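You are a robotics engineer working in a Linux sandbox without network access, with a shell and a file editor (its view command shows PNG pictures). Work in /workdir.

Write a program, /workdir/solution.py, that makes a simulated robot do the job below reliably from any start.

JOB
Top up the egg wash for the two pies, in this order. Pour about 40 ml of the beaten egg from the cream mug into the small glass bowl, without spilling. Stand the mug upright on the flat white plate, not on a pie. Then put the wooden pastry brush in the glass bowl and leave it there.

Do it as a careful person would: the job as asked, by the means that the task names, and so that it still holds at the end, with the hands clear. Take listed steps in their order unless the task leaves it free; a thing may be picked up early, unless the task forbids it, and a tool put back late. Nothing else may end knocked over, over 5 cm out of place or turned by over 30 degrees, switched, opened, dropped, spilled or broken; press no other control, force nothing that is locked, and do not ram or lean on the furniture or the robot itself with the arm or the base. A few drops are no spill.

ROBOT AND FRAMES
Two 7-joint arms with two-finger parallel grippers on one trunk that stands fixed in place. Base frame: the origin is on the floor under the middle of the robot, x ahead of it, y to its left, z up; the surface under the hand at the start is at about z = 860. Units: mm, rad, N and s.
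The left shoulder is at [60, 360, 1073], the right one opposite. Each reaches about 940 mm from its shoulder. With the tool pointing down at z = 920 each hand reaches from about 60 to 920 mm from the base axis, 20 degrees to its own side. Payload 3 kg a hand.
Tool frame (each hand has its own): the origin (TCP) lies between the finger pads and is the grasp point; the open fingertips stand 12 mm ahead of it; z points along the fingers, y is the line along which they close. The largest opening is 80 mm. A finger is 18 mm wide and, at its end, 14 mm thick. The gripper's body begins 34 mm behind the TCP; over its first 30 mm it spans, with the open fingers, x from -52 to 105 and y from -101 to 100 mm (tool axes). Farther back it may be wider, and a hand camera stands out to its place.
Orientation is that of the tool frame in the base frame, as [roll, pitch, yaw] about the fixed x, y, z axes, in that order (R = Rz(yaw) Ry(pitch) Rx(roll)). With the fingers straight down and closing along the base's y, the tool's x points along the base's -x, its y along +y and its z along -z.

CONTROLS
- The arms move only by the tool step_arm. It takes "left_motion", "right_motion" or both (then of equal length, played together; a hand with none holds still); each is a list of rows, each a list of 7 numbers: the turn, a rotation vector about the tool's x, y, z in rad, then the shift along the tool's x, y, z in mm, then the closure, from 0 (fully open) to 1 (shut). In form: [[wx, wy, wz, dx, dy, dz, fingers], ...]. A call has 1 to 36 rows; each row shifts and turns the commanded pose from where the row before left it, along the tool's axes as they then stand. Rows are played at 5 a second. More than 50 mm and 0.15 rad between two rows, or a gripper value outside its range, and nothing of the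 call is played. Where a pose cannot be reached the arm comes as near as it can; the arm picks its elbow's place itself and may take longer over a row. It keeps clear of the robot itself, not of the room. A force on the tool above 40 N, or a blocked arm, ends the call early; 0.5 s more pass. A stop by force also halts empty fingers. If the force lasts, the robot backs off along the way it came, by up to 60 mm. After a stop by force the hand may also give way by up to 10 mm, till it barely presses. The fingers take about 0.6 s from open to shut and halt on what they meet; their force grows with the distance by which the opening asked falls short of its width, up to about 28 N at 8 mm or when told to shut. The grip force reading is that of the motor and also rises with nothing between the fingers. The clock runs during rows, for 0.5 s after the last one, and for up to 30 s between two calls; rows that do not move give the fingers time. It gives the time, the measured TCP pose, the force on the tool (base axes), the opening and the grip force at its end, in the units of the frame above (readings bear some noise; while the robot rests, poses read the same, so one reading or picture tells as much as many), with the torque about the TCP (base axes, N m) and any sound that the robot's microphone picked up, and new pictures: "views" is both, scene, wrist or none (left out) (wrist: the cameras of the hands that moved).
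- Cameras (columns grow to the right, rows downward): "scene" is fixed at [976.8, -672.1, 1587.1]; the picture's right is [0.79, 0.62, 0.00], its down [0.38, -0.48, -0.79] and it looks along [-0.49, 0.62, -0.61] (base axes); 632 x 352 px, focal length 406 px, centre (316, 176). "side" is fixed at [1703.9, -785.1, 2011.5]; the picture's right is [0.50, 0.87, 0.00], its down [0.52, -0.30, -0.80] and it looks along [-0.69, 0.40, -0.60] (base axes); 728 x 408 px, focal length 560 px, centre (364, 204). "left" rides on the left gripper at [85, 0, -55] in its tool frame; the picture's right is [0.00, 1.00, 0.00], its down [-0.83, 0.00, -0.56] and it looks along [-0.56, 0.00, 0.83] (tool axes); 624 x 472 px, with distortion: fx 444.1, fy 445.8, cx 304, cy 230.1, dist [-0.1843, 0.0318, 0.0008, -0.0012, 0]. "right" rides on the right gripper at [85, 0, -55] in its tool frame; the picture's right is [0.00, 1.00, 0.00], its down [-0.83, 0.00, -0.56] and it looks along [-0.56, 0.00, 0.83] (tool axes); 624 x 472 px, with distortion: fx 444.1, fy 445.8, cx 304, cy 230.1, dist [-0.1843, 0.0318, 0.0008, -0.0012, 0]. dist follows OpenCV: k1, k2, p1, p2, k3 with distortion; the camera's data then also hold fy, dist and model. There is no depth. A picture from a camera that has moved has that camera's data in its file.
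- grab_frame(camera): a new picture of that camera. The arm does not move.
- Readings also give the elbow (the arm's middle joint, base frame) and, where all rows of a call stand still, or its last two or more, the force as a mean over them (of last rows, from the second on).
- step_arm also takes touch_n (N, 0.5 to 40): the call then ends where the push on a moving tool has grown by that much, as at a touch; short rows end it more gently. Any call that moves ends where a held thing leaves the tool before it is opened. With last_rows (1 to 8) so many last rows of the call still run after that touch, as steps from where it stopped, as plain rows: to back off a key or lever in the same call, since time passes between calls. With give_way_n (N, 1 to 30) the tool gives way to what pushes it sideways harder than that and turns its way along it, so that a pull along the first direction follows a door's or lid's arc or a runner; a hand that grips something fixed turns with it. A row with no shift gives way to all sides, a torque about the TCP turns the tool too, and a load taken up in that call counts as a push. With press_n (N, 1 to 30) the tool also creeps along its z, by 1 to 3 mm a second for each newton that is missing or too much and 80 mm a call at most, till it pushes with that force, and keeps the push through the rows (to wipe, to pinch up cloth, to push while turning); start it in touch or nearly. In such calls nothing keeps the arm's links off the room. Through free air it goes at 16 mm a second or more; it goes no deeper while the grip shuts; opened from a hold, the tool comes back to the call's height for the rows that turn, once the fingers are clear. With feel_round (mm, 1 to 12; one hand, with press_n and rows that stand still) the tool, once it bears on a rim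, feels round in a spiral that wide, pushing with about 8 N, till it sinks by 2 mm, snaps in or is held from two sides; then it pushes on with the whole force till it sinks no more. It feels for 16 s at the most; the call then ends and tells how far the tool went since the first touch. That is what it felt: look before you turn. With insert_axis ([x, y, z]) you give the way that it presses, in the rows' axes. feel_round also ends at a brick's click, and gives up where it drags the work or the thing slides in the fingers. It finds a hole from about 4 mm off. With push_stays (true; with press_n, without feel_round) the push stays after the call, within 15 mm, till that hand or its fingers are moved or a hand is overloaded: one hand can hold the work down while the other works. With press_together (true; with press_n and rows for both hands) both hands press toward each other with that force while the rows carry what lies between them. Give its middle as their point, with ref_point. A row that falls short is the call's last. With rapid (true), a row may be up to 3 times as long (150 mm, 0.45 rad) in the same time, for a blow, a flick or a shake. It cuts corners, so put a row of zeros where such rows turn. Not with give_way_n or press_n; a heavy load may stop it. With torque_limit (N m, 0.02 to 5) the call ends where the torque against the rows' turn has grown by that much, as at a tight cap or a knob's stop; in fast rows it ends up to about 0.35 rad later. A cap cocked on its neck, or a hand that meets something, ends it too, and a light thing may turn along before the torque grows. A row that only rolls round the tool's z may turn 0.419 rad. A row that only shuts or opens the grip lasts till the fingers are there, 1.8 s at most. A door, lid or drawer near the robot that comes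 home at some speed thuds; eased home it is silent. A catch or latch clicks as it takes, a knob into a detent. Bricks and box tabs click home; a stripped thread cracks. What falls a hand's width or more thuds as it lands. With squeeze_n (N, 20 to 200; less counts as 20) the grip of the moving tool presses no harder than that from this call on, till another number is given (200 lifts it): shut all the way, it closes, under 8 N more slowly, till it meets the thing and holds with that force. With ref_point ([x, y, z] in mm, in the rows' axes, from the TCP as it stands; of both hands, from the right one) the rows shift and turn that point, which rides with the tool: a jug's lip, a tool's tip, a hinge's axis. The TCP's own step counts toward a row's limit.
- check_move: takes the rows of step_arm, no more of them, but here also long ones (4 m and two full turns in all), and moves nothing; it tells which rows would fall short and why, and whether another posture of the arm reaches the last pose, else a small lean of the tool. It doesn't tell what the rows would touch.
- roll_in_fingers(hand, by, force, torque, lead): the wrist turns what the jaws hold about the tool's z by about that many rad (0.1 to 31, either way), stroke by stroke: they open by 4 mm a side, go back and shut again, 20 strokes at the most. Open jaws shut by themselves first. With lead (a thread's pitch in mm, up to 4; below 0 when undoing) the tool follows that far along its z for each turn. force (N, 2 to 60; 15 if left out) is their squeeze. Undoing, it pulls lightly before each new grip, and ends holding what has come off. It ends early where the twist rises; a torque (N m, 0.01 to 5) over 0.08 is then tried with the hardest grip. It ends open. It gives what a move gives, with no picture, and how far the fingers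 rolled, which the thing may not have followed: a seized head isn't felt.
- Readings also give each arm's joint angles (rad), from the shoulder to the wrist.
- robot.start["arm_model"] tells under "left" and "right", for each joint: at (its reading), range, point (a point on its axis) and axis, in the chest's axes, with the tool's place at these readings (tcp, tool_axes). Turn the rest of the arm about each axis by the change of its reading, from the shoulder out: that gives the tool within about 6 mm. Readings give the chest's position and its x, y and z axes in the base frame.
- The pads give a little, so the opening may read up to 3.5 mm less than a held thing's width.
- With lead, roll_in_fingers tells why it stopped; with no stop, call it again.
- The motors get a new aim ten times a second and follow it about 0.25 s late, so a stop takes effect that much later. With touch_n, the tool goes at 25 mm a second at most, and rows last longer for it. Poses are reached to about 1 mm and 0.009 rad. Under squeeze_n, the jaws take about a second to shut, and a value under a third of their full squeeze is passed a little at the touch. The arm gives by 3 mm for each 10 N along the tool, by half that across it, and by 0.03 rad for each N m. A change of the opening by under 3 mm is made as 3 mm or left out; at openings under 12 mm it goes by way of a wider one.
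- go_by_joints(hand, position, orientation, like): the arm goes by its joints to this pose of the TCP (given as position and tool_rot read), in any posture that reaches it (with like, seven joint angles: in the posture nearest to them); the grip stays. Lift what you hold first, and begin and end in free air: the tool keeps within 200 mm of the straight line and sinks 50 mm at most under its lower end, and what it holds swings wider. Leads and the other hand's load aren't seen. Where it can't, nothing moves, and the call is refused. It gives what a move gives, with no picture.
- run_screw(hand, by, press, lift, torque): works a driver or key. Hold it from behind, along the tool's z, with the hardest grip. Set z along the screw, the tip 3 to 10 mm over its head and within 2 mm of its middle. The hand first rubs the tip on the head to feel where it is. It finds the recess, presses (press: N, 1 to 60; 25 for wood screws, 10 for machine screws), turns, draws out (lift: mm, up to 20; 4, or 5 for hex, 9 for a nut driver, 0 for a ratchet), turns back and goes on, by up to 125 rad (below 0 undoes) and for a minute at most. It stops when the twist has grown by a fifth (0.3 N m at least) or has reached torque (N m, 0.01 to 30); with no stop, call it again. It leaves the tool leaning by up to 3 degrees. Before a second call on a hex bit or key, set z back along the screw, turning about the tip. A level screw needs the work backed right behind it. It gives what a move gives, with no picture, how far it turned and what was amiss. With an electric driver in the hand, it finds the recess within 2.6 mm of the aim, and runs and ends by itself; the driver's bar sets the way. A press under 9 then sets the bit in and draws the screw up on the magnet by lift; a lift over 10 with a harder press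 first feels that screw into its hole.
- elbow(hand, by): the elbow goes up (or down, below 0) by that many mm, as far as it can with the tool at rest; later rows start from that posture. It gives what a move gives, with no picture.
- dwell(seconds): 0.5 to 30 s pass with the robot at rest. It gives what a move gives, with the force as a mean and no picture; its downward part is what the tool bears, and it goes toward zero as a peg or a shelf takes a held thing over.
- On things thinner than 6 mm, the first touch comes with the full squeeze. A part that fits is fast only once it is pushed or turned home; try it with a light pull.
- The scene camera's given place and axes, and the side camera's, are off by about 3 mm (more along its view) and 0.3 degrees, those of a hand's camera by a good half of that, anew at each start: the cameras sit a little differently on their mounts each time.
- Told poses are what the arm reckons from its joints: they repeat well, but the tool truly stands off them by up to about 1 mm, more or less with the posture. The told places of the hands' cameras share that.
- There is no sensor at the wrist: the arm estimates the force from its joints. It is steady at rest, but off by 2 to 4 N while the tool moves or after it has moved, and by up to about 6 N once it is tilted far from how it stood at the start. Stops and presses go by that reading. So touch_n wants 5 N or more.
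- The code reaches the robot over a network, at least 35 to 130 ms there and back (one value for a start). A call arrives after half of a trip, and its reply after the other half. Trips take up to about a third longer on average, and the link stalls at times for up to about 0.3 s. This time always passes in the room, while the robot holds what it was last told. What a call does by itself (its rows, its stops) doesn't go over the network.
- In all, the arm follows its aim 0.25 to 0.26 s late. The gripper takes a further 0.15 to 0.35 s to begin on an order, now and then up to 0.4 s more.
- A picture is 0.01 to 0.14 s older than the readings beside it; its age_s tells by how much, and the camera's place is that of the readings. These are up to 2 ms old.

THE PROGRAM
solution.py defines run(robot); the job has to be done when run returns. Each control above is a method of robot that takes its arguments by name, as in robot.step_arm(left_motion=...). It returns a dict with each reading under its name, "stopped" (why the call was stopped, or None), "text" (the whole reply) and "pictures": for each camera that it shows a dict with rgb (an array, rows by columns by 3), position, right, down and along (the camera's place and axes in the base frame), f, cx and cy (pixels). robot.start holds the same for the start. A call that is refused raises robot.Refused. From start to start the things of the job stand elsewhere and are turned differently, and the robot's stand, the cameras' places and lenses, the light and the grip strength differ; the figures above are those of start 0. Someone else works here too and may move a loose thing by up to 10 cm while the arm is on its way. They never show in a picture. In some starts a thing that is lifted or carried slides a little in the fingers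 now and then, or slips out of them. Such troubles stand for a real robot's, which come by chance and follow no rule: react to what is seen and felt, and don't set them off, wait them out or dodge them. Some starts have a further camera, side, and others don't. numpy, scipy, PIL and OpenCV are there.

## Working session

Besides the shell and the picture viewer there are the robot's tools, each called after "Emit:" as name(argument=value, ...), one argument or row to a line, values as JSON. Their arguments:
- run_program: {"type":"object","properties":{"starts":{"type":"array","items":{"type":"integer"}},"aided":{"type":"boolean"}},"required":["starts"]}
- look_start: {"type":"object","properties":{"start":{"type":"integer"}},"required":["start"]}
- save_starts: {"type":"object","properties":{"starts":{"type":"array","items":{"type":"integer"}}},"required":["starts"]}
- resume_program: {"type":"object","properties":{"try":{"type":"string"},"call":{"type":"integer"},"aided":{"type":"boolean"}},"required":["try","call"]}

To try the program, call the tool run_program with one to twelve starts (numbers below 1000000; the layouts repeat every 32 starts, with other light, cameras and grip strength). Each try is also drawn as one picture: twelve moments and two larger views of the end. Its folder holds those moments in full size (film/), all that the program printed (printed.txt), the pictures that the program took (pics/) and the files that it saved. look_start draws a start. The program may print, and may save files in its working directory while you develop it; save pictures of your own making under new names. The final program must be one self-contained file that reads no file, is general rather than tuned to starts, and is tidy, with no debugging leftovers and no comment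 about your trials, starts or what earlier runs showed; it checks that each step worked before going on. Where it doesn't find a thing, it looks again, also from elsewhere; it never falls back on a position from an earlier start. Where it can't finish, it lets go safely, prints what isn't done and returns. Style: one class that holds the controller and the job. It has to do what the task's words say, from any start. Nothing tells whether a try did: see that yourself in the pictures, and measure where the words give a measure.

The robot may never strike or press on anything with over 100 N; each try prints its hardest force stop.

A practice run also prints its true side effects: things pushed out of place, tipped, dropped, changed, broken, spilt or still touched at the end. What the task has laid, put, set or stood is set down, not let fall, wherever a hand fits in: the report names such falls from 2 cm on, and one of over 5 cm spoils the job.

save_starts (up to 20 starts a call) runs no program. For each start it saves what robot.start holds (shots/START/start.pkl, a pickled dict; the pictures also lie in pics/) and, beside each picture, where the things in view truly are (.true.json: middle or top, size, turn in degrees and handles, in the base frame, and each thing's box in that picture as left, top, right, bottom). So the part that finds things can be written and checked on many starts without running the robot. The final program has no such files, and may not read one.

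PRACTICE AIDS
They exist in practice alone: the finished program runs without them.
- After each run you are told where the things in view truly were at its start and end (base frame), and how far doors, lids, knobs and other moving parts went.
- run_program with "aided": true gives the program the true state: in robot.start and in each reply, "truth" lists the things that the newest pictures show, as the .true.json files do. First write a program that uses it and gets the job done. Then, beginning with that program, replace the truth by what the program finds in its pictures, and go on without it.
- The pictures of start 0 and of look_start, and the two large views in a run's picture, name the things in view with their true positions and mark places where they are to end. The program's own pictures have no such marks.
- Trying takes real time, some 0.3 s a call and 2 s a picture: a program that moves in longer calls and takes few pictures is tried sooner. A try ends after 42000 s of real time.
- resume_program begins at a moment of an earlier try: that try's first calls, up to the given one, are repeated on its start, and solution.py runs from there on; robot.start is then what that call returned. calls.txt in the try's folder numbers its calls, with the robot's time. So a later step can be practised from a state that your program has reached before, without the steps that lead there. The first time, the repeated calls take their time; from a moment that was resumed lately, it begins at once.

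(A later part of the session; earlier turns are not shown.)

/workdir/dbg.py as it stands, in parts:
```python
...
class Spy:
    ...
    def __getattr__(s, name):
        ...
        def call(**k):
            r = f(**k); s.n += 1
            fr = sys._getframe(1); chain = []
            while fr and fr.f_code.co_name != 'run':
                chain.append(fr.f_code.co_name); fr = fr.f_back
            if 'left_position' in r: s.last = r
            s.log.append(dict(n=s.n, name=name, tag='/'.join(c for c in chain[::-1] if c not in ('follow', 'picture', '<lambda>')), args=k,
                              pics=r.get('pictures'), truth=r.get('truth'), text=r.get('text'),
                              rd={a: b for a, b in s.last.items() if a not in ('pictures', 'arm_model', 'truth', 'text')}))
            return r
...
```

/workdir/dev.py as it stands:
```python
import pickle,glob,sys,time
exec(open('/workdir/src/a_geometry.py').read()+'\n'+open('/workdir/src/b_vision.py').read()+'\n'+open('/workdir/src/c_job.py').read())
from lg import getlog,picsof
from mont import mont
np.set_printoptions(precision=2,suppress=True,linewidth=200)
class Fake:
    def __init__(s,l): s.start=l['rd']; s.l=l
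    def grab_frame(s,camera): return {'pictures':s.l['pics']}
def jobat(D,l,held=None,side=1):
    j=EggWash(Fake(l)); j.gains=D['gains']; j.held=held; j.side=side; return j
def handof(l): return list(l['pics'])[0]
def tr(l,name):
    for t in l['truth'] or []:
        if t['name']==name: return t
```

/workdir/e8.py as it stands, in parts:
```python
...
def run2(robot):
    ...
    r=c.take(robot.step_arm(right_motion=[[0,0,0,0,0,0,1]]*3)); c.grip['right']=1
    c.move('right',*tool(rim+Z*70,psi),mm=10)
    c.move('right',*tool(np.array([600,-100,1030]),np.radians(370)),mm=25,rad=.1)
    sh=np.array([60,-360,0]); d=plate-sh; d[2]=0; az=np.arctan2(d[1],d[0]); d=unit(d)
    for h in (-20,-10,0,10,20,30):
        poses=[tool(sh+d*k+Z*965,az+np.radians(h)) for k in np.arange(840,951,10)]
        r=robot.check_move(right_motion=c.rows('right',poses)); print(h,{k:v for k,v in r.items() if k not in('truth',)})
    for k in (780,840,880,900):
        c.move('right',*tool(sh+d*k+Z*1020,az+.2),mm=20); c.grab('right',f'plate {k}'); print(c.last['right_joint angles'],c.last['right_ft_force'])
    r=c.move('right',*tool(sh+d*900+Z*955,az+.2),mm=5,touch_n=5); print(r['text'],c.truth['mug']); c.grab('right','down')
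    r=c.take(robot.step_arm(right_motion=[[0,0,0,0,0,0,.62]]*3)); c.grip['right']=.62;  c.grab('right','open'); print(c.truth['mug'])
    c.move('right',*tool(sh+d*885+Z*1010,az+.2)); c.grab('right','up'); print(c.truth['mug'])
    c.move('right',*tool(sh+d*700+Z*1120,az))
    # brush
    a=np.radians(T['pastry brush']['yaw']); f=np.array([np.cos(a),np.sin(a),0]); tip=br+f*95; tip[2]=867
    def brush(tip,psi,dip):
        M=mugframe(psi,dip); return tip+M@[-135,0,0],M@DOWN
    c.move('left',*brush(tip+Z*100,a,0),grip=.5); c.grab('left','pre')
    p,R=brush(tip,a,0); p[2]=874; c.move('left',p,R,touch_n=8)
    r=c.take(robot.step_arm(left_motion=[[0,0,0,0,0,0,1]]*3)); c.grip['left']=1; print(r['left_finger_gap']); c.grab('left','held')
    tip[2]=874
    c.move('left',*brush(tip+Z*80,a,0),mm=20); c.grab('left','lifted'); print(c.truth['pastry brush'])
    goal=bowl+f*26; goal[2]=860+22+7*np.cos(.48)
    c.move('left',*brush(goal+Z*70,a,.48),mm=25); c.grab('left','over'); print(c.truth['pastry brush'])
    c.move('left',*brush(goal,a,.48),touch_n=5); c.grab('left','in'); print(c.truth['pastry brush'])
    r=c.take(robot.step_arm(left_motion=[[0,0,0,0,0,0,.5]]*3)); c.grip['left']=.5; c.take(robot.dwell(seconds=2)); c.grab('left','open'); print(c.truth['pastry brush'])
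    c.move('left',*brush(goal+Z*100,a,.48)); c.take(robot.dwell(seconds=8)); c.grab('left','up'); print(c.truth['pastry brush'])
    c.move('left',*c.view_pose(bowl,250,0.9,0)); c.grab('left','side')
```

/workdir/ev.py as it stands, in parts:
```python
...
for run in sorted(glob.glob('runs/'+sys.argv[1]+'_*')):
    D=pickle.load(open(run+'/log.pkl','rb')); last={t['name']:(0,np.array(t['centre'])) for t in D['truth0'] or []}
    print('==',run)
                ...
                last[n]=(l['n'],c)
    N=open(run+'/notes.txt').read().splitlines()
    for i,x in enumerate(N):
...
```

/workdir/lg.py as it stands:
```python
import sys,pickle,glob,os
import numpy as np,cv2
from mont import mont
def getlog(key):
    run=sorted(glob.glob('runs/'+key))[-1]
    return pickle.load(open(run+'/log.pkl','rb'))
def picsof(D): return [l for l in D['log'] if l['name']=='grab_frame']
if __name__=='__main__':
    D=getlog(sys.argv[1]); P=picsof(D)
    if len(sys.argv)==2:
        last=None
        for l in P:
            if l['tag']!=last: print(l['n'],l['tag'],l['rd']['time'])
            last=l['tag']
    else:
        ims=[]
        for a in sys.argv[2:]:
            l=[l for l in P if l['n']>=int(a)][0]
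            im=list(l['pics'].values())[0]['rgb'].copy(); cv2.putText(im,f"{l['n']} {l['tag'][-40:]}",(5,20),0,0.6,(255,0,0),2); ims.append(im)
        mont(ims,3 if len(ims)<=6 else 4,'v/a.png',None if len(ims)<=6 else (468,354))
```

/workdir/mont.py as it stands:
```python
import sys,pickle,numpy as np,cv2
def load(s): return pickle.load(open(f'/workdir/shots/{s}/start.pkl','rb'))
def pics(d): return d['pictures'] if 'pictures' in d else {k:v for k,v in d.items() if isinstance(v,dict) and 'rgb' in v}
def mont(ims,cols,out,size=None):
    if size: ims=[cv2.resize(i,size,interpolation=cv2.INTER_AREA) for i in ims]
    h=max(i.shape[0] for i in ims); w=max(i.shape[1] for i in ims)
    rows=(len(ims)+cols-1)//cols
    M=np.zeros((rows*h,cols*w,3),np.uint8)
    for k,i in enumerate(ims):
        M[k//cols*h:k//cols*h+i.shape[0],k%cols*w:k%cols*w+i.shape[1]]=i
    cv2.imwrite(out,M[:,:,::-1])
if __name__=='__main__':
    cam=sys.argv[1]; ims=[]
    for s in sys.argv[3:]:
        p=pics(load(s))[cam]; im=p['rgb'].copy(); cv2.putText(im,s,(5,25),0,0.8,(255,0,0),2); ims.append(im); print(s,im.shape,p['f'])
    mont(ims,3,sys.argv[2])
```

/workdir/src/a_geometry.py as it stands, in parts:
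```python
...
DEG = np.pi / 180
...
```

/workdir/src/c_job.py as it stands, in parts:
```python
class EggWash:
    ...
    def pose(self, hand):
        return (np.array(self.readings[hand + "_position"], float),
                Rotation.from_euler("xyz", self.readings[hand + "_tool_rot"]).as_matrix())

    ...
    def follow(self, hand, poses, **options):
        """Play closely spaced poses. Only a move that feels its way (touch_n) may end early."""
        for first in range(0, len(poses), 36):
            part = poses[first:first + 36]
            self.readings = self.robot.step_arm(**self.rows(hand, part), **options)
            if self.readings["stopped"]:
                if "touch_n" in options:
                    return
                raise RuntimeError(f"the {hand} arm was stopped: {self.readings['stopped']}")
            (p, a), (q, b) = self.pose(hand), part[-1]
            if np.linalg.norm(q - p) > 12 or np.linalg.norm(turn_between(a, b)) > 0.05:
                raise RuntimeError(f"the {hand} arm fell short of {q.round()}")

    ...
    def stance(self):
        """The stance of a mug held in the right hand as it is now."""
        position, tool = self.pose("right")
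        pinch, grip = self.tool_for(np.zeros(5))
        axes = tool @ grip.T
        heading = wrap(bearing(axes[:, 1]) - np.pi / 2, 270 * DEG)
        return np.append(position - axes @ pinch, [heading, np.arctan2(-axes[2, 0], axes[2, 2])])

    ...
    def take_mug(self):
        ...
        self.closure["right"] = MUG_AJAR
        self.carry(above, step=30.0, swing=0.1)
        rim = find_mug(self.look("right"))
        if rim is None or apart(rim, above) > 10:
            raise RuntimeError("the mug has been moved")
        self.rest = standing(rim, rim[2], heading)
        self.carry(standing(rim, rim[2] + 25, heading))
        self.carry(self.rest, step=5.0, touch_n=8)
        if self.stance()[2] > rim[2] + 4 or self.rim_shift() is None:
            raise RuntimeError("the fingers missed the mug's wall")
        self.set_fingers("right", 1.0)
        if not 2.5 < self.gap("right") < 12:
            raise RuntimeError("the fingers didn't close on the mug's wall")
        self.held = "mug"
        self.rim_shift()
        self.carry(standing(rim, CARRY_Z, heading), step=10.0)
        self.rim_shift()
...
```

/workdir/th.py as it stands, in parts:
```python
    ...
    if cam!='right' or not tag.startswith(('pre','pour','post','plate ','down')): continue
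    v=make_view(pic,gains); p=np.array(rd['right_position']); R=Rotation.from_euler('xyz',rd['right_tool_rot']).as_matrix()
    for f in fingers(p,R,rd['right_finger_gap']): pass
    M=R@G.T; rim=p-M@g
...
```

View /workdir/v/a.png

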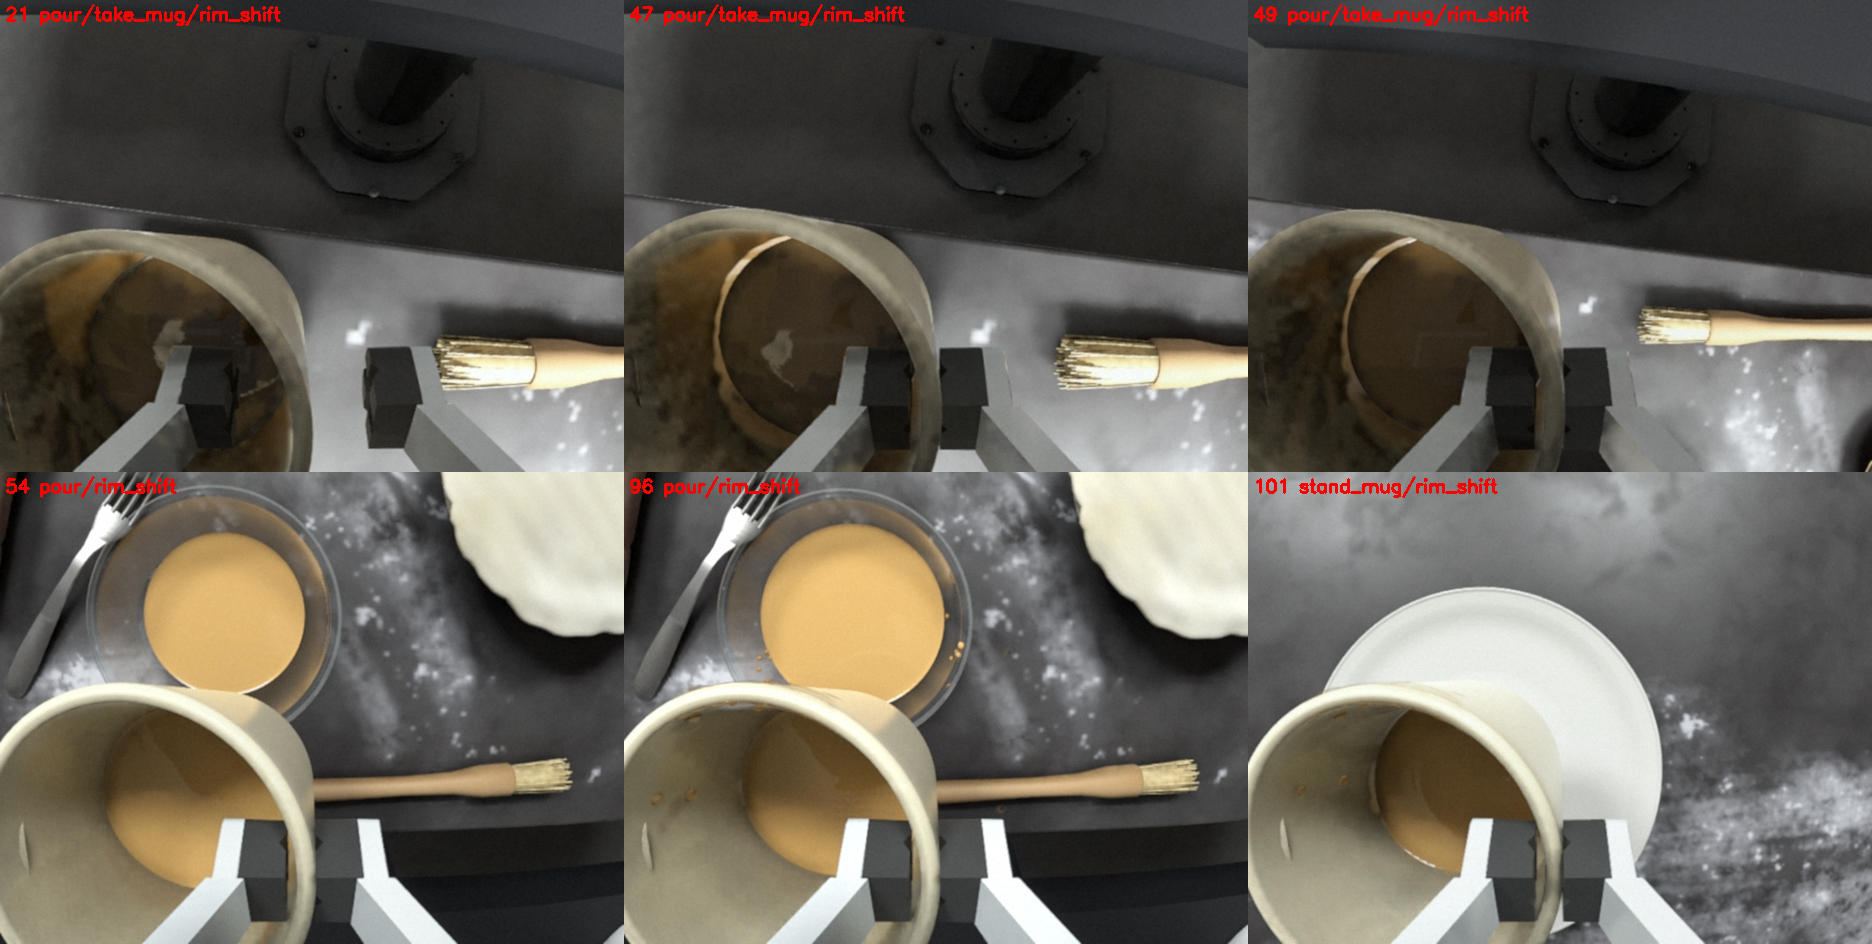

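```bash
cd /workdir; cat > t2.py <<'E'
from dev import *
for run in sorted(sum([glob.glob('runs/'+a+'_*') for a in sys.argv[1:]],[])):
    D=pickle.load(open(run+'/log.pkl','rb')); N={int(x.split()[0]):x for x in open(run+'/notes.txt') if ' rim ' in x} if glob.glob(run+'/notes.txt') else {}
    print(run)
    for l in picsof(D):
        t=tr(l,'mug')
        if 'rim_shift' in l['tag'] and t:
            j=jobat(D,l); p,R=j.pose('right'); st=j.stance()
            print('   ',l['n'],l['tag'][-20:].ljust(20),'tilt %.0f true %s'%(st[4]/DEG,t['tilt']),'dz %.1f'%(t['centre'][2]-(p[2]+12-48)),l['rd']['right_finger_gap'],l['rd']['right_grasp_force'],N.get(l['n'],'').strip().replace('array','')[-55:])
    for l in D['log']:
        if l['tag'].endswith('set_mug_down/carry') and l['args'].get('touch_n'): print('      down',l['rd']['right_position'][2],l['rd']['right_ft_force'],bool(l['rd']['stopped']))
E
python t2.py 014
```

```text
runs/014_start13
    21 r/take_mug/rim_shift tilt -0 true 0 dz 0.9 30.6 0.1 21 rim (([-0.4, -1.1, -2.3]), ([ 2.6, -2.4,  0. ]))
    23 r/take_mug/rim_shift tilt -0 true 0 dz 1.8 6.5 22.5 23 rim (([ 0.5, -1. , -1.9]), ([ 2.6, -0.8,  0. ]))
    25 r/take_mug/rim_shift tilt -0 true 3 dz -1.0 6.5 22.0 25 rim (([ 0.5, -1.4, -3.1]), ([ 5.8, -1.9,  0. ]))
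    29 pour/rim_shift       tilt 15 true 15 dz -0.1 6.5 21.7 29 rim (([ 0.8, -0.7, -2.5]), ([ 4.7, -0.2, -0. ]))
    67 pour/rim_shift       tilt 15 true 14 dz 0.3 6.1 22.3 67 rim (([ 1.1, -0.5, -2.3]), ([ 3.5, -0.6, -0. ]))
    85 pour/rim_shift       tilt 15 true 14 dz 0.8 6.1 21.6 85 rim (([ 0.9, -0.5, -2.3]), ([ 3.2, -1.4, -0. ]))
    90 stand_mug/rim_shift  tilt -0 true 3 dz -0.5 6.1 22.2 90 rim (([ 1.2, -2.1, -3.2]), ([ 3.8, -3. ,  0. ]))
      down 949.9 [-2.9, 1.8, -1.4] True
runs/014_start14
    21 r/take_mug/rim_shift tilt -0 true 0 dz 0.6 30.8 0.1 21 rim (([-0.1,  0.8,  1.3]), ([-0. ,  0.4, -0. ]))
    23 r/take_mug/rim_shift tilt -0 true 0 dz 1.2 5.9 40.8 23 rim (([1.1, 1.7, 3.6]), ([-1.5,  3.4, -0. ]))
    25 r/take_mug/rim_shift tilt -0 true 2 dz -0.4 5.9 40.9 25 rim (([1.1, 2.5, 2.9]), ([-0.6,  2.7,  0. ]))
    29 pour/rim_shift       tilt 14 true 14 dz 2.0 5.9 40.5 29 rim (([2.1, 0.7, 2.6]), ([-2.3, -1.1,  0. ]))
    71 pour/rim_shift       tilt 15 true 14 dz 0.2 5.9 40.6 71 rim (([2.1, 1.1, 2.4]), ([-1.3,  0.1, -0. ]))
    76 stand_mug/rim_shift  tilt -0 true 2 dz -1.2 5.9 40.2 76 rim (([2.7, 0.8, 0.4]), ([-3.7, -1.6,  0. ]))
      down 949.8 [0.0, 1.1, 0.4] True
runs/014_start15
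    21 r/take_mug/rim_shift tilt 0 true 0 dz 0.4 30.3 0.1 21 rim (([-1.3,  0.5, -1.6]), ([-1. , -2.8, -0. ]))
    23 r/take_mug/rim_shift tilt 0 true 0 dz 1.1 6.5 29.5 23 rim (([-0.2,  0.4, -2.2]), ([-0.5, -2.1,  0. ]))
    25 r/take_mug/rim_shift tilt 0 true 2 dz -1.2 6.5 30.1 25 rim (([-0.1,  0.9, -4.9]), ([-4.8, -2.4, -0. ]))
    29 pour/rim_shift       tilt 15 true 15 dz 0.7 6.5 29.9 29 rim (([-0.5,  1.1, -4. ]), ([-3.4, -3.8, -0. ]))
    69 pour/rim_shift       tilt 15 true 15 dz 1.5 6.5 30.0 69 rim (([ 0.1,  0.7, -3.9]), ([-2.4, -3. ,  0. ]))
    74 stand_mug/rim_shift  tilt -0 true 2 dz -0.5 6.5 30.2 74 rim (([ 0.1,  1.1, -3.2]), ([-3.1, -2.4, -0. ]))
      down 950.8 [1.2, -2.0, -2.4] True
runs/014_start16
    21 r/take_mug/rim_shift tilt -0 true 0 dz 0.6 30.2 0.2 21 rim None
    45 r/take_mug/rim_shift tilt 0 true 0 dz -0.2 30.0 0.1 45 rim (([ 0.9, -2.2, -3.6]), ([ -4.8, -14.4,   0. ]))
    47 r/take_mug/rim_shift tilt 0 true 0 dz 0.3 6.5 27.6 47 rim (([ 4.2,  2. , -6.5]), ([-0.2, -1.7, -0. ]))
    49 r/take_mug/rim_shift tilt -1 true 2 dz -0.8 6.5 26.9 49 rim (([ 4.8,  1.6, -7.8]), ([-0.1, -7.3,  0. ]))
    54 pour/rim_shift       tilt 15 true 13 dz -4.5 6.2 27.7 54 rim (([ 1.2, -0.1, -7.7]), ([-3.4, -4. ,  0. ]))
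    96 pour/rim_shift       tilt 15 true 13 dz -4.3 6.2 27.2 96 rim (([ 1.1, -0. , -6.8]), ([-2.3, -2.9,  0. ]))
    101 stand_mug/rim_shift  tilt -0 true 6 dz -11.4 6.2 27.0 101 rim (([  1.6,   0.2, -11. ]), ([-4.3, -3.9,  0. ]))
      down 962.6 [0.6, 0.8, -1.8] True
      down 962.2 [0.4, 0.8, -1.7] True
      down 962.1 [0.8, 0.7, -1.7] True
      down 958.9 [0.4, -0.7, -3.2] True
      down 958.9 [0.2, -0.8, -3.1] True
      down 958.9 [0.1, -1.0, -3.1] True
runs/014_start17
    21 r/take_mug/rim_shift tilt 0 true 0 dz 0.2 30.4 0.0 21 rim (([-1.5, -0.2, -1.7]), ([ 2.7, -3.3, -0. ]))
    23 r/take_mug/rim_shift tilt 0 true 0 dz 0.2 6.3 21.4 23 rim (([-1.3,  1. , -2.3]), ([ 2.5, -4.2, -0. ]))
    25 r/take_mug/rim_shift tilt -0 true 4 dz -2.7 6.3 20.6 25 rim (([-1.9,  0.3, -3.3]), ([ 4.8, -3.2,  0. ]))
    29 pour/rim_shift       tilt 16 true 14 dz -1.2 6.3 21.0 29 rim (([-1.4,  0.6, -3.7]), ([ 5.1, -2.5,  0. ]))
    69 pour/rim_shift       tilt 15 true 12 dz -0.3 5.9 20.9 69 rim (([-1.4,  1.1, -3.5]), ([ 4.1, -3.7,  0. ]))
    87 pour/rim_shift       tilt 15 true 12 dz -0.5 5.9 21.1 87 rim (([-1.9,  1.2, -2.6]), ([ 3.5, -3.5,  0. ]))
    92 stand_mug/rim_shift  tilt -0 true 5 dz -1.8 5.9 20.9 92 rim (([-1.8, -0.2, -3.5]), ([ 2.9, -4.4, -0. ]))
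      down 951.4 [-0.4, 0.2, -2.9] True
runs/014_start18
    21 r/take_mug/rim_shift tilt -0 true 0 dz -0.3 30.4 0.1 21 rim (([ 0.7, -0.1,  2.1]), ([ 2.4, -1.2,  0. ]))
    23 r/take_mug/rim_shift tilt -0 true 0 dz -0.3 6.2 21.6 23 rim (([1. , 2.5, 1.5]), ([ 2.3, -2.1,  0. ]))
    25 r/take_mug/rim_shift tilt -0 true 4 dz -3.7 6.2 21.8 25 rim (([0.3, 1.8, 0. ]), ([ 5.4, -2.1, -0. ]))
    29 pour/rim_shift       tilt 15 true 15 dz -1.7 6.2 21.9 29 rim (([ 1.8,  2.1, -0.8]), ([ 5.5, -2.3,  0. ]))
    69 pour/rim_shift       tilt 15 true 13 dz -1.3 6.2 22.3 69 rim (([ 1.5,  2.2, -0.1]), ([ 4. , -3.3, -0. ]))
    79 stand_mug/rim_shift  tilt -0 true 3 dz -3.3 6.2 22.3 79 rim (([ 1.9,  2.1, -2.2]), ([ 3.6, -4.4,  0. ]))
      down 952.4 [1.4, -0.1, -2.2] True
runs/014_start19
    21 r/take_mug/rim_shift tilt -0 true 0 dz -0.1 30.7 0.1 21 rim (([ 1.7,  2.8, -1.2]), ([-3.4, -5.2,  0. ]))
    23 r/take_mug/rim_shift tilt -0 true 0 dz 0.7 6.3 44.4 23 rim (([ 3.8, -1.7, -2.1]), ([ 1.7,  4.3, -0. ]))
    25 r/take_mug/rim_shift tilt 0 true 3 dz -2.3 6.3 44.6 25 rim (([ 4.1, -2.3, -2.8]), ([1.9, 7.9, 0. ]))
    29 pour/rim_shift       tilt 15 true 15 dz -1.5 5.9 43.8 29 rim (([ 2.2,  1.3, -2.2]), ([ 4.1, -0.7,  0. ]))
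    65 pour/rim_shift       tilt 15 true 15 dz -0.5 5.9 43.9 65 rim (([ 1.5,  1.2, -2. ]), ([ 3.3, -1.5, -0. ]))
    70 stand_mug/rim_shift  tilt -0 true 2 dz -1.8 5.9 43.4 70 rim (([ 1.8,  0.8, -2.3]), ([ 3.2, -2. , -0. ]))
      down 950.7 [2.7, 0.0, -0.5] True
runs/014_start20
    21 r/take_mug/rim_shift tilt 0 true 0 dz -1.0 30.0 0.0 21 rim (([ 1.8,  2.4, 19.8]), ([11.2, 20.9,  0. ]))
    23 r/take_mug/rim_shift tilt 0 true 0 dz -1.3 6.5 23.8 23 rim (([ 1.9,  3.3, -1.3]), ([ 3.5,  3.6, -0. ]))
    25 r/take_mug/rim_shift tilt -0 true 3 dz -2.6 6.2 23.3 25 rim (([ 1.5,  3.1, -1.2]), ([4.9, 4.6, 0. ]))
    30 pour/rim_shift       tilt 15 true 15 dz -1.3 6.2 24.5 30 rim (([ 2.2,  1.4, -4.5]), ([3.8, 0.3, 0. ]))
    68 pour/rim_shift       tilt 15 true 14 dz -1.1 6.2 23.6 68 rim (([ 2.4,  1.2, -4.4]), ([ 2.9, -0.5,  0. ]))
    75 stand_mug/rim_shift  tilt -0 true 2 dz -4.3 6.2 24.3 75 rim (([ 2.5,  1.2, -7. ]), ([ 2.4, -1.2,  0. ]))
      down 952.3 [-1.1, -0.2, -2.2] True
runs/014_start21
    21 r/take_mug/rim_shift tilt -0 true 0 dz -0.3 30.2 0.1 21 rim (([-1.7,  0.1, -0.8]), ([0.2, 2.6, 0. ]))
    23 r/take_mug/rim_shift tilt -0 true 0 dz 0.3 6.2 41.9 23 rim (([0.3, 1.2, 0.6]), ([-1.7,  3.3, -0. ]))
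    25 r/take_mug/rim_shift tilt -0 true 2 dz -2.0 6.0 41.8 25 rim (([ 0.4,  1.5, -0.2]), ([-3.7,  3.4,  0. ]))
    29 pour/rim_shift       tilt 14 true 14 dz -1.3 6.0 42.6 29 rim (([-0.5,  1. , -1.9]), ([-2.4, -0.9,  0. ]))
    65 pour/rim_shift       tilt 15 true 14 dz -0.4 6.0 42.3 65 rim (([-1. ,  1.2, -1.1]), ([-1. ,  0.3,  0. ]))
    73 stand_mug/rim_shift  tilt -0 true 2 dz -1.2 6.0 42.1 73 rim (([-0.9,  1.3, -1.5]), ([-2.7, -1. , -0. ]))
      down 950.0 [1.1, 0.7, -3.4] True
runs/014_start22
    21 r/take_mug/rim_shift tilt -0 true 0 dz 0.1 30.5 0.0 21 rim (([-1. ,  0.3,  0.2]), ([ 3.6, -1.9,  0. ]))
    23 r/take_mug/rim_shift tilt -0 true 0 dz 0.8 6.5 28.3 23 rim (([ 4.3,  0.5, -1.1]), ([ 3.1, -2.2, -0. ]))
    25 r/take_mug/rim_shift tilt -0 true 2 dz -0.8 6.5 27.9 25 rim (([ 4.7,  1. , -1.3]), ([ 4.9, -2.1,  0. ]))
    29 pour/rim_shift       tilt 15 true 15 dz -0.2 6.5 27.5 29 rim (([ 3.9, -0.7, -1.1]), ([ 4.1, -0.8, -0. ]))
    71 pour/rim_shift       tilt 15 true 13 dz -0.6 6.5 27.7 71 rim (([ 3.2, -0.7, -0.6]), ([ 2.6, -2.5, -0. ]))
    76 stand_mug/rim_shift  tilt -0 true 3 dz -1.0 6.5 28.0 76 rim (([ 3. , -0.9, -2.7]), ([ 3.2, -5.9,  0. ]))
      down 951.0 [0.6, 1.2, -3.7] True
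```

```bash
cd /workdir; cat > t3.py <<'E'
from dev import *
ims=[]
for run in sorted(sum([glob.glob('runs/'+a+'_*') for a in sys.argv[1:]],[])):
    D=pickle.load(open(run+'/log.pkl','rb')); P=[l for l in picsof(D) if l['tag']=='place_brush/look']
    if not P: continue
    out=run[9:]
    for l in P:
        t=tr(l,'pastry brush'); p,R=jobat(D,l).pose('left')
        out+=' | %s %s'%((R.T@(np.array(t['centre'])-p)).round(0),t['tilt']) if t else ' | -'
    b=tr(P[-1],'glass bowl'); print(out, np.array(tr(P[-1],'pastry brush')['centre'])-b['centre'], P[4]['rd']['left_ft_force'])
    ims.append(P[-1]['pics']['left']['rgb'])
mont(ims[:8],4,'v/a.png',(468,354))
E
python t3.py 014
```

```text
start13 | [-40.   3.   5.] 18 | [-40.   0.   5.] 18 | [-40.   0.   5.] 19 | [-40.   0.   5.] 33 | [-40.   0.   3.] 30 | [-73.   9. 173.] 31 [ 0. 48. 32.] [-1.2, 0.5, 2.3]
start14 | [-41.   1.   7.] 18 | [-41.   1.   7.] 17 | [-40.   0.   7.] 16 | [-41.   0.   8.] 31 | [-41.   1.   6.] 29 | [-70.   6. 173.] 27 [-3. 47. 32.] [-1.4, 3.9, 8.4]
start15 | [-40.   2.   5.] 18 | [-39.  -0.   5.] 19 | [-40.   0.   4.] 19 | [-39.  -0.   5.] 33 | [-39.   0.   2.] 31 | [-72.  10. 172.] 30 [ 0. 48. 32.] [1.4, 1.2, 5.5]
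start17 | [-43.   0.  10.] 18 | [-44.  -0.  10.] 19 | [-43.   0.  10.] 18 | [-44.  -1.  10.] 33 | [-43.  -0.   3.] 18 | [-74.   5. 172.] 26 [-2. 47. 32.] [0.5, -1.7, 3.0]
start18 | [-41.  -1.   8.] 18 | [-42.  -0.   8.] 18 | [-42.   0.   8.] 16 | [-42.   0.   8.] 32 | [-41.  -0.   5.] 24 | [-69.   6. 171.] 27 [-3. 47. 32.] [-0.2, 1.7, 5.8]
start19 | [-41.   1.   9.] 18 | [-41.   0.   9.] 18 | [-41.   0.   9.] 18 | [-41.  -0.   8.] 33 | [-41.   0.   6.] 28 | [-72.   1. 173.] 26 [ 0. 46. 31.] [0.5, 5.8, 8.8]
start20 | [-40.  -1.   5.] 18 | [-40.  -1.   5.] 18 | [-39.  -1.   5.] 18 | [-39.  -0.   6.] 32 | [-40.  -0.   2.] 29 | [-69.   8. 173.] 34 [-1. 48. 32.] [-0.9, 1.6, 4.0]
start21 | [-40.   1.   7.] 18 | [-40.  -0.   5.] 16 | [-41.   0.   6.] 16 | [-40.  -0.   6.] 31 | [-40.  -0.   2.] 26 | [-73.   9. 172.] 27 [-1. 47. 32.] [1.0, 0.9, 5.1]
start22 | [-39.   1.   5.] 18 | [-39.   1.   5.] 18 | [-39.   1.   6.] 18 | [-40.  -1.   6.] 32 | [-38.  -0.   2.] 28 | [-73.  12. 172.] 27 [-1. 47. 32.] [0.0, -0.6, 2.6]
```

View /workdir/v/a.png

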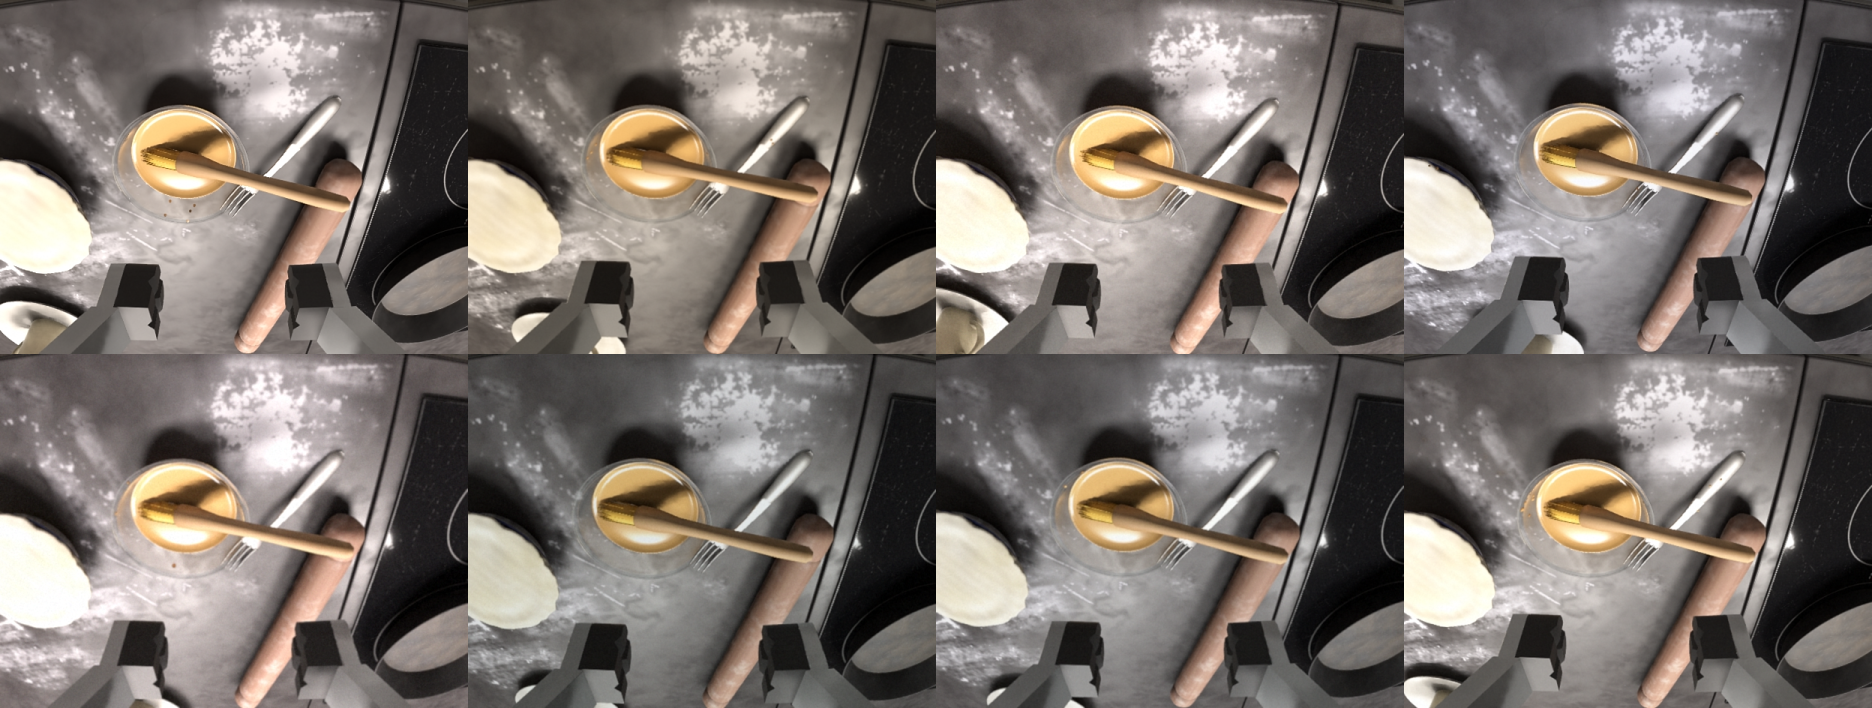

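```bash
cd /workdir; python - <<'E'
from dev import *
for run in sorted(glob.glob('runs/014_*')):
    D=pickle.load(open(run+'/log.pkl','rb'))
    L=[l for l in D['log'] if l['tag'].startswith('place_brush/') and l['tag'].count('/')==1 and l['name']=='step_arm']
    if L: print(run[9:],[(l['rd']['left_position'][2],l['rd']['left_ft_force'][2],bool(l['rd']['stopped']),l['rd']['left_finger_gap']) for l in L[:3]],L[1]['rd']['left_tool_rot'],L[1]['rd']['left_grasp_force'],L[2]['rd']['left_grasp_force'])
D=getlog('014_start17')
for l in D['log'][-16:]: print(l['n'],l['tag'],l['text'][:200].replace('\n',' ') if l['name']=='step_arm' else tr(l,'pastry brush'))
E
```

```text
start13 [(898.1, -0.3, False, 40.0), (874.2, 0.0, False, 40.0), (874.3, -0.5, False, 11.9)] [3.136, 0.002, 1.63] 0.1 21.9
start14 [(899.4, 0.1, False, 39.9), (876.0, 4.0, False, 39.9), (875.8, 3.3, False, 11.5)] [3.126, -0.002, 1.63] 0.1 41.2
start15 [(898.9, 1.5, False, 40.1), (874.3, 1.8, False, 40.1), (874.0, 0.8, False, 11.6)] [3.138, 0.0, 1.625] 0.0 30.2
start17 [(899.2, 1.2, False, 39.9), (879.0, 2.9, True, 39.9), (879.2, 3.7, False, 11.6)] [3.131, 0.002, 1.637] 0.2 20.8
start18 [(898.7, 1.2, False, 40.0), (877.2, 7.1, False, 40.0), (877.2, 6.1, False, 11.7)] [3.128, 0.0, 1.625] 0.0 22.1
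start19 [(898.8, -0.3, False, 39.9), (877.4, 0.6, True, 39.9), (877.6, 1.0, False, 11.2)] [3.135, 0.007, 1.63] 0.1 43.7
start20 [(898.9, 0.6, False, 40.0), (874.5, 0.3, False, 40.0), (874.5, -0.4, False, 12.0)] [3.138, -0.002, 1.632] 0.1 23.6
start21 [(898.0, 3.5, False, 40.1), (876.0, 6.3, False, 40.1), (874.5, 3.2, False, 11.5)] [3.126, 0.002, 1.625] 0.1 41.6
start22 [(899.8, -0.8, False, 40.0), (873.8, 2.3, False, 40.0), (873.8, 2.3, False, 11.9)] [3.14, 0.0, 1.627] 0.1 27.7
115 place_brush/move time: 111.1 left_position: [266.7, 45.4, 899.2] left_tool_rot: [3.14, 0.004, 1.635] left_ft_force: [0.7, -1.6, 1.2] left_moment: [0.1, 0.2, 0.11] left_finger_gap: 39.9 left_grasp_force: 0.1 left_joint
116 place_brush/move time: 113.1 left_position: [267.9, 44.3, 879.0] left_tool_rot: [3.131, 0.002, 1.637] left_ft_force: [-1.2, -1.4, 2.9] left_moment: [0.13, -0.3, 0.03] left_finger_gap: 39.9 left_grasp_force: 0.2 left_j
117 place_brush/look {'name': 'pastry brush', 'centre': [271.0, 1.0, 869.0], 'size': [185.0, 19.0, 20.0], 'yaw': -87.0, 'tilt': 18, 'foot_top_z': [853.0, 884.0]}
118 place_brush/set_fingers time: 114.7 left_position: [267.4, 44.5, 879.2] left_tool_rot: [3.136, -0.003, 1.634] left_ft_force: [-0.5, -1.3, 3.7] left_mean force: [-0.53, -1.33, 3.56] left_moment: [0.15, -0.33, -0.02] left_fing
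119 place_brush/look {'name': 'pastry brush', 'centre': [270.0, 1.0, 869.0], 'size': [185.0, 19.0, 20.0], 'yaw': -86.0, 'tilt': 19, 'foot_top_z': [854.0, 884.0]}
120 place_brush/move time: 116.3 left_position: [268.1, 46.4, 952.8] left_tool_rot: [-3.129, 0.002, 1.635] left_ft_force: [-1.3, -2.1, 0.3] left_moment: [0.2, -0.07, 0.05] left_finger_gap: 11.6 left_grasp_force: 20.8 left
121 place_brush/look {'name': 'pastry brush', 'centre': [271.0, 3.0, 943.0], 'size': [185.0, 19.0, 20.0], 'yaw': -86.0, 'tilt': 18, 'foot_top_z': [928.0, 959.0]}
122 place_brush/move time: 118.9 left_position: [368.6, 223.1, 1010.3] left_tool_rot: [3.136, -0.508, 1.572] left_ft_force: [-0.1, 0.1, -0.2] left_moment: [-0.13, -0.06, 0.01] left_finger_gap: 11.6 left_grasp_force: 20.6 
123 place_brush/look {'name': 'pastry brush', 'centre': [368.0, 190.0, 980.0], 'size': [185.0, 19.0, 20.0], 'yaw': -90.0, 'tilt': 33, 'foot_top_z': [927.0, 1034.0]}
124 place_brush/move time: 121.5 left_position: [367.3, 202.0, 939.9] left_tool_rot: [-3.136, -0.501, 1.567] left_ft_force: [0.5, -1.7, 3.0] left_moment: [-0.14, 0.02, 0.15] left_finger_gap: 11.6 left_grasp_force: 21.0 le
125 place_brush/look {'name': 'pastry brush', 'centre': [367.0, 166.0, 917.0], 'size': [185.0, 19.0, 20.0], 'yaw': -90.0, 'tilt': 18, 'foot_top_z': [880.0, 955.0]}
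126 place_brush/set_fingers time: 123.1 left_position: [367.1, 202.4, 939.6] left_tool_rot: [-3.136, -0.499, 1.567] left_ft_force: [0.0, -1.8, 1.4] left_mean force: [0.24, -1.77, 1.76] left_moment: [-0.1, 0.0, 0.11] left_finger_
127 place_brush/rise/move time: 124.9 left_position: [366.9, 201.8, 1039.5] left_tool_rot: [-3.136, -0.499, 1.565] left_ft_force: [0.6, -0.7, 0.1] left_moment: [-0.03, 0.2, 0.03] left_finger_gap: 40.6 left_grasp_force: 0.1 lef
128 place_brush/move time: 128.9 left_position: [295.7, 158.0, 1090.6] left_tool_rot: [3.136, 0.004, -3.138] left_ft_force: [1.8, -1.5, 1.1] left_moment: [0.06, 0.21, -0.03] left_finger_gap: 40.6 left_grasp_force: 0.0 lef
129 place_brush/look {'name': 'pastry brush', 'centre': [370.0, 164.0, 919.0], 'size': [185.0, 19.0, 20.0], 'yaw': -90.0, 'tilt': 26, 'foot_top_z': [872.0, 966.0]}
130 park/move time: 131.7 left_position: [349.7, 480.6, 1200.4] left_tool_rot: [-3.138, 0.007, 3.14] left_ft_force: [0.2, -0.7, -0.2] left_moment: [-0.05, -0.01, 0.04] left_finger_gap: 79.9 left_grasp_force: 0.0 le
```

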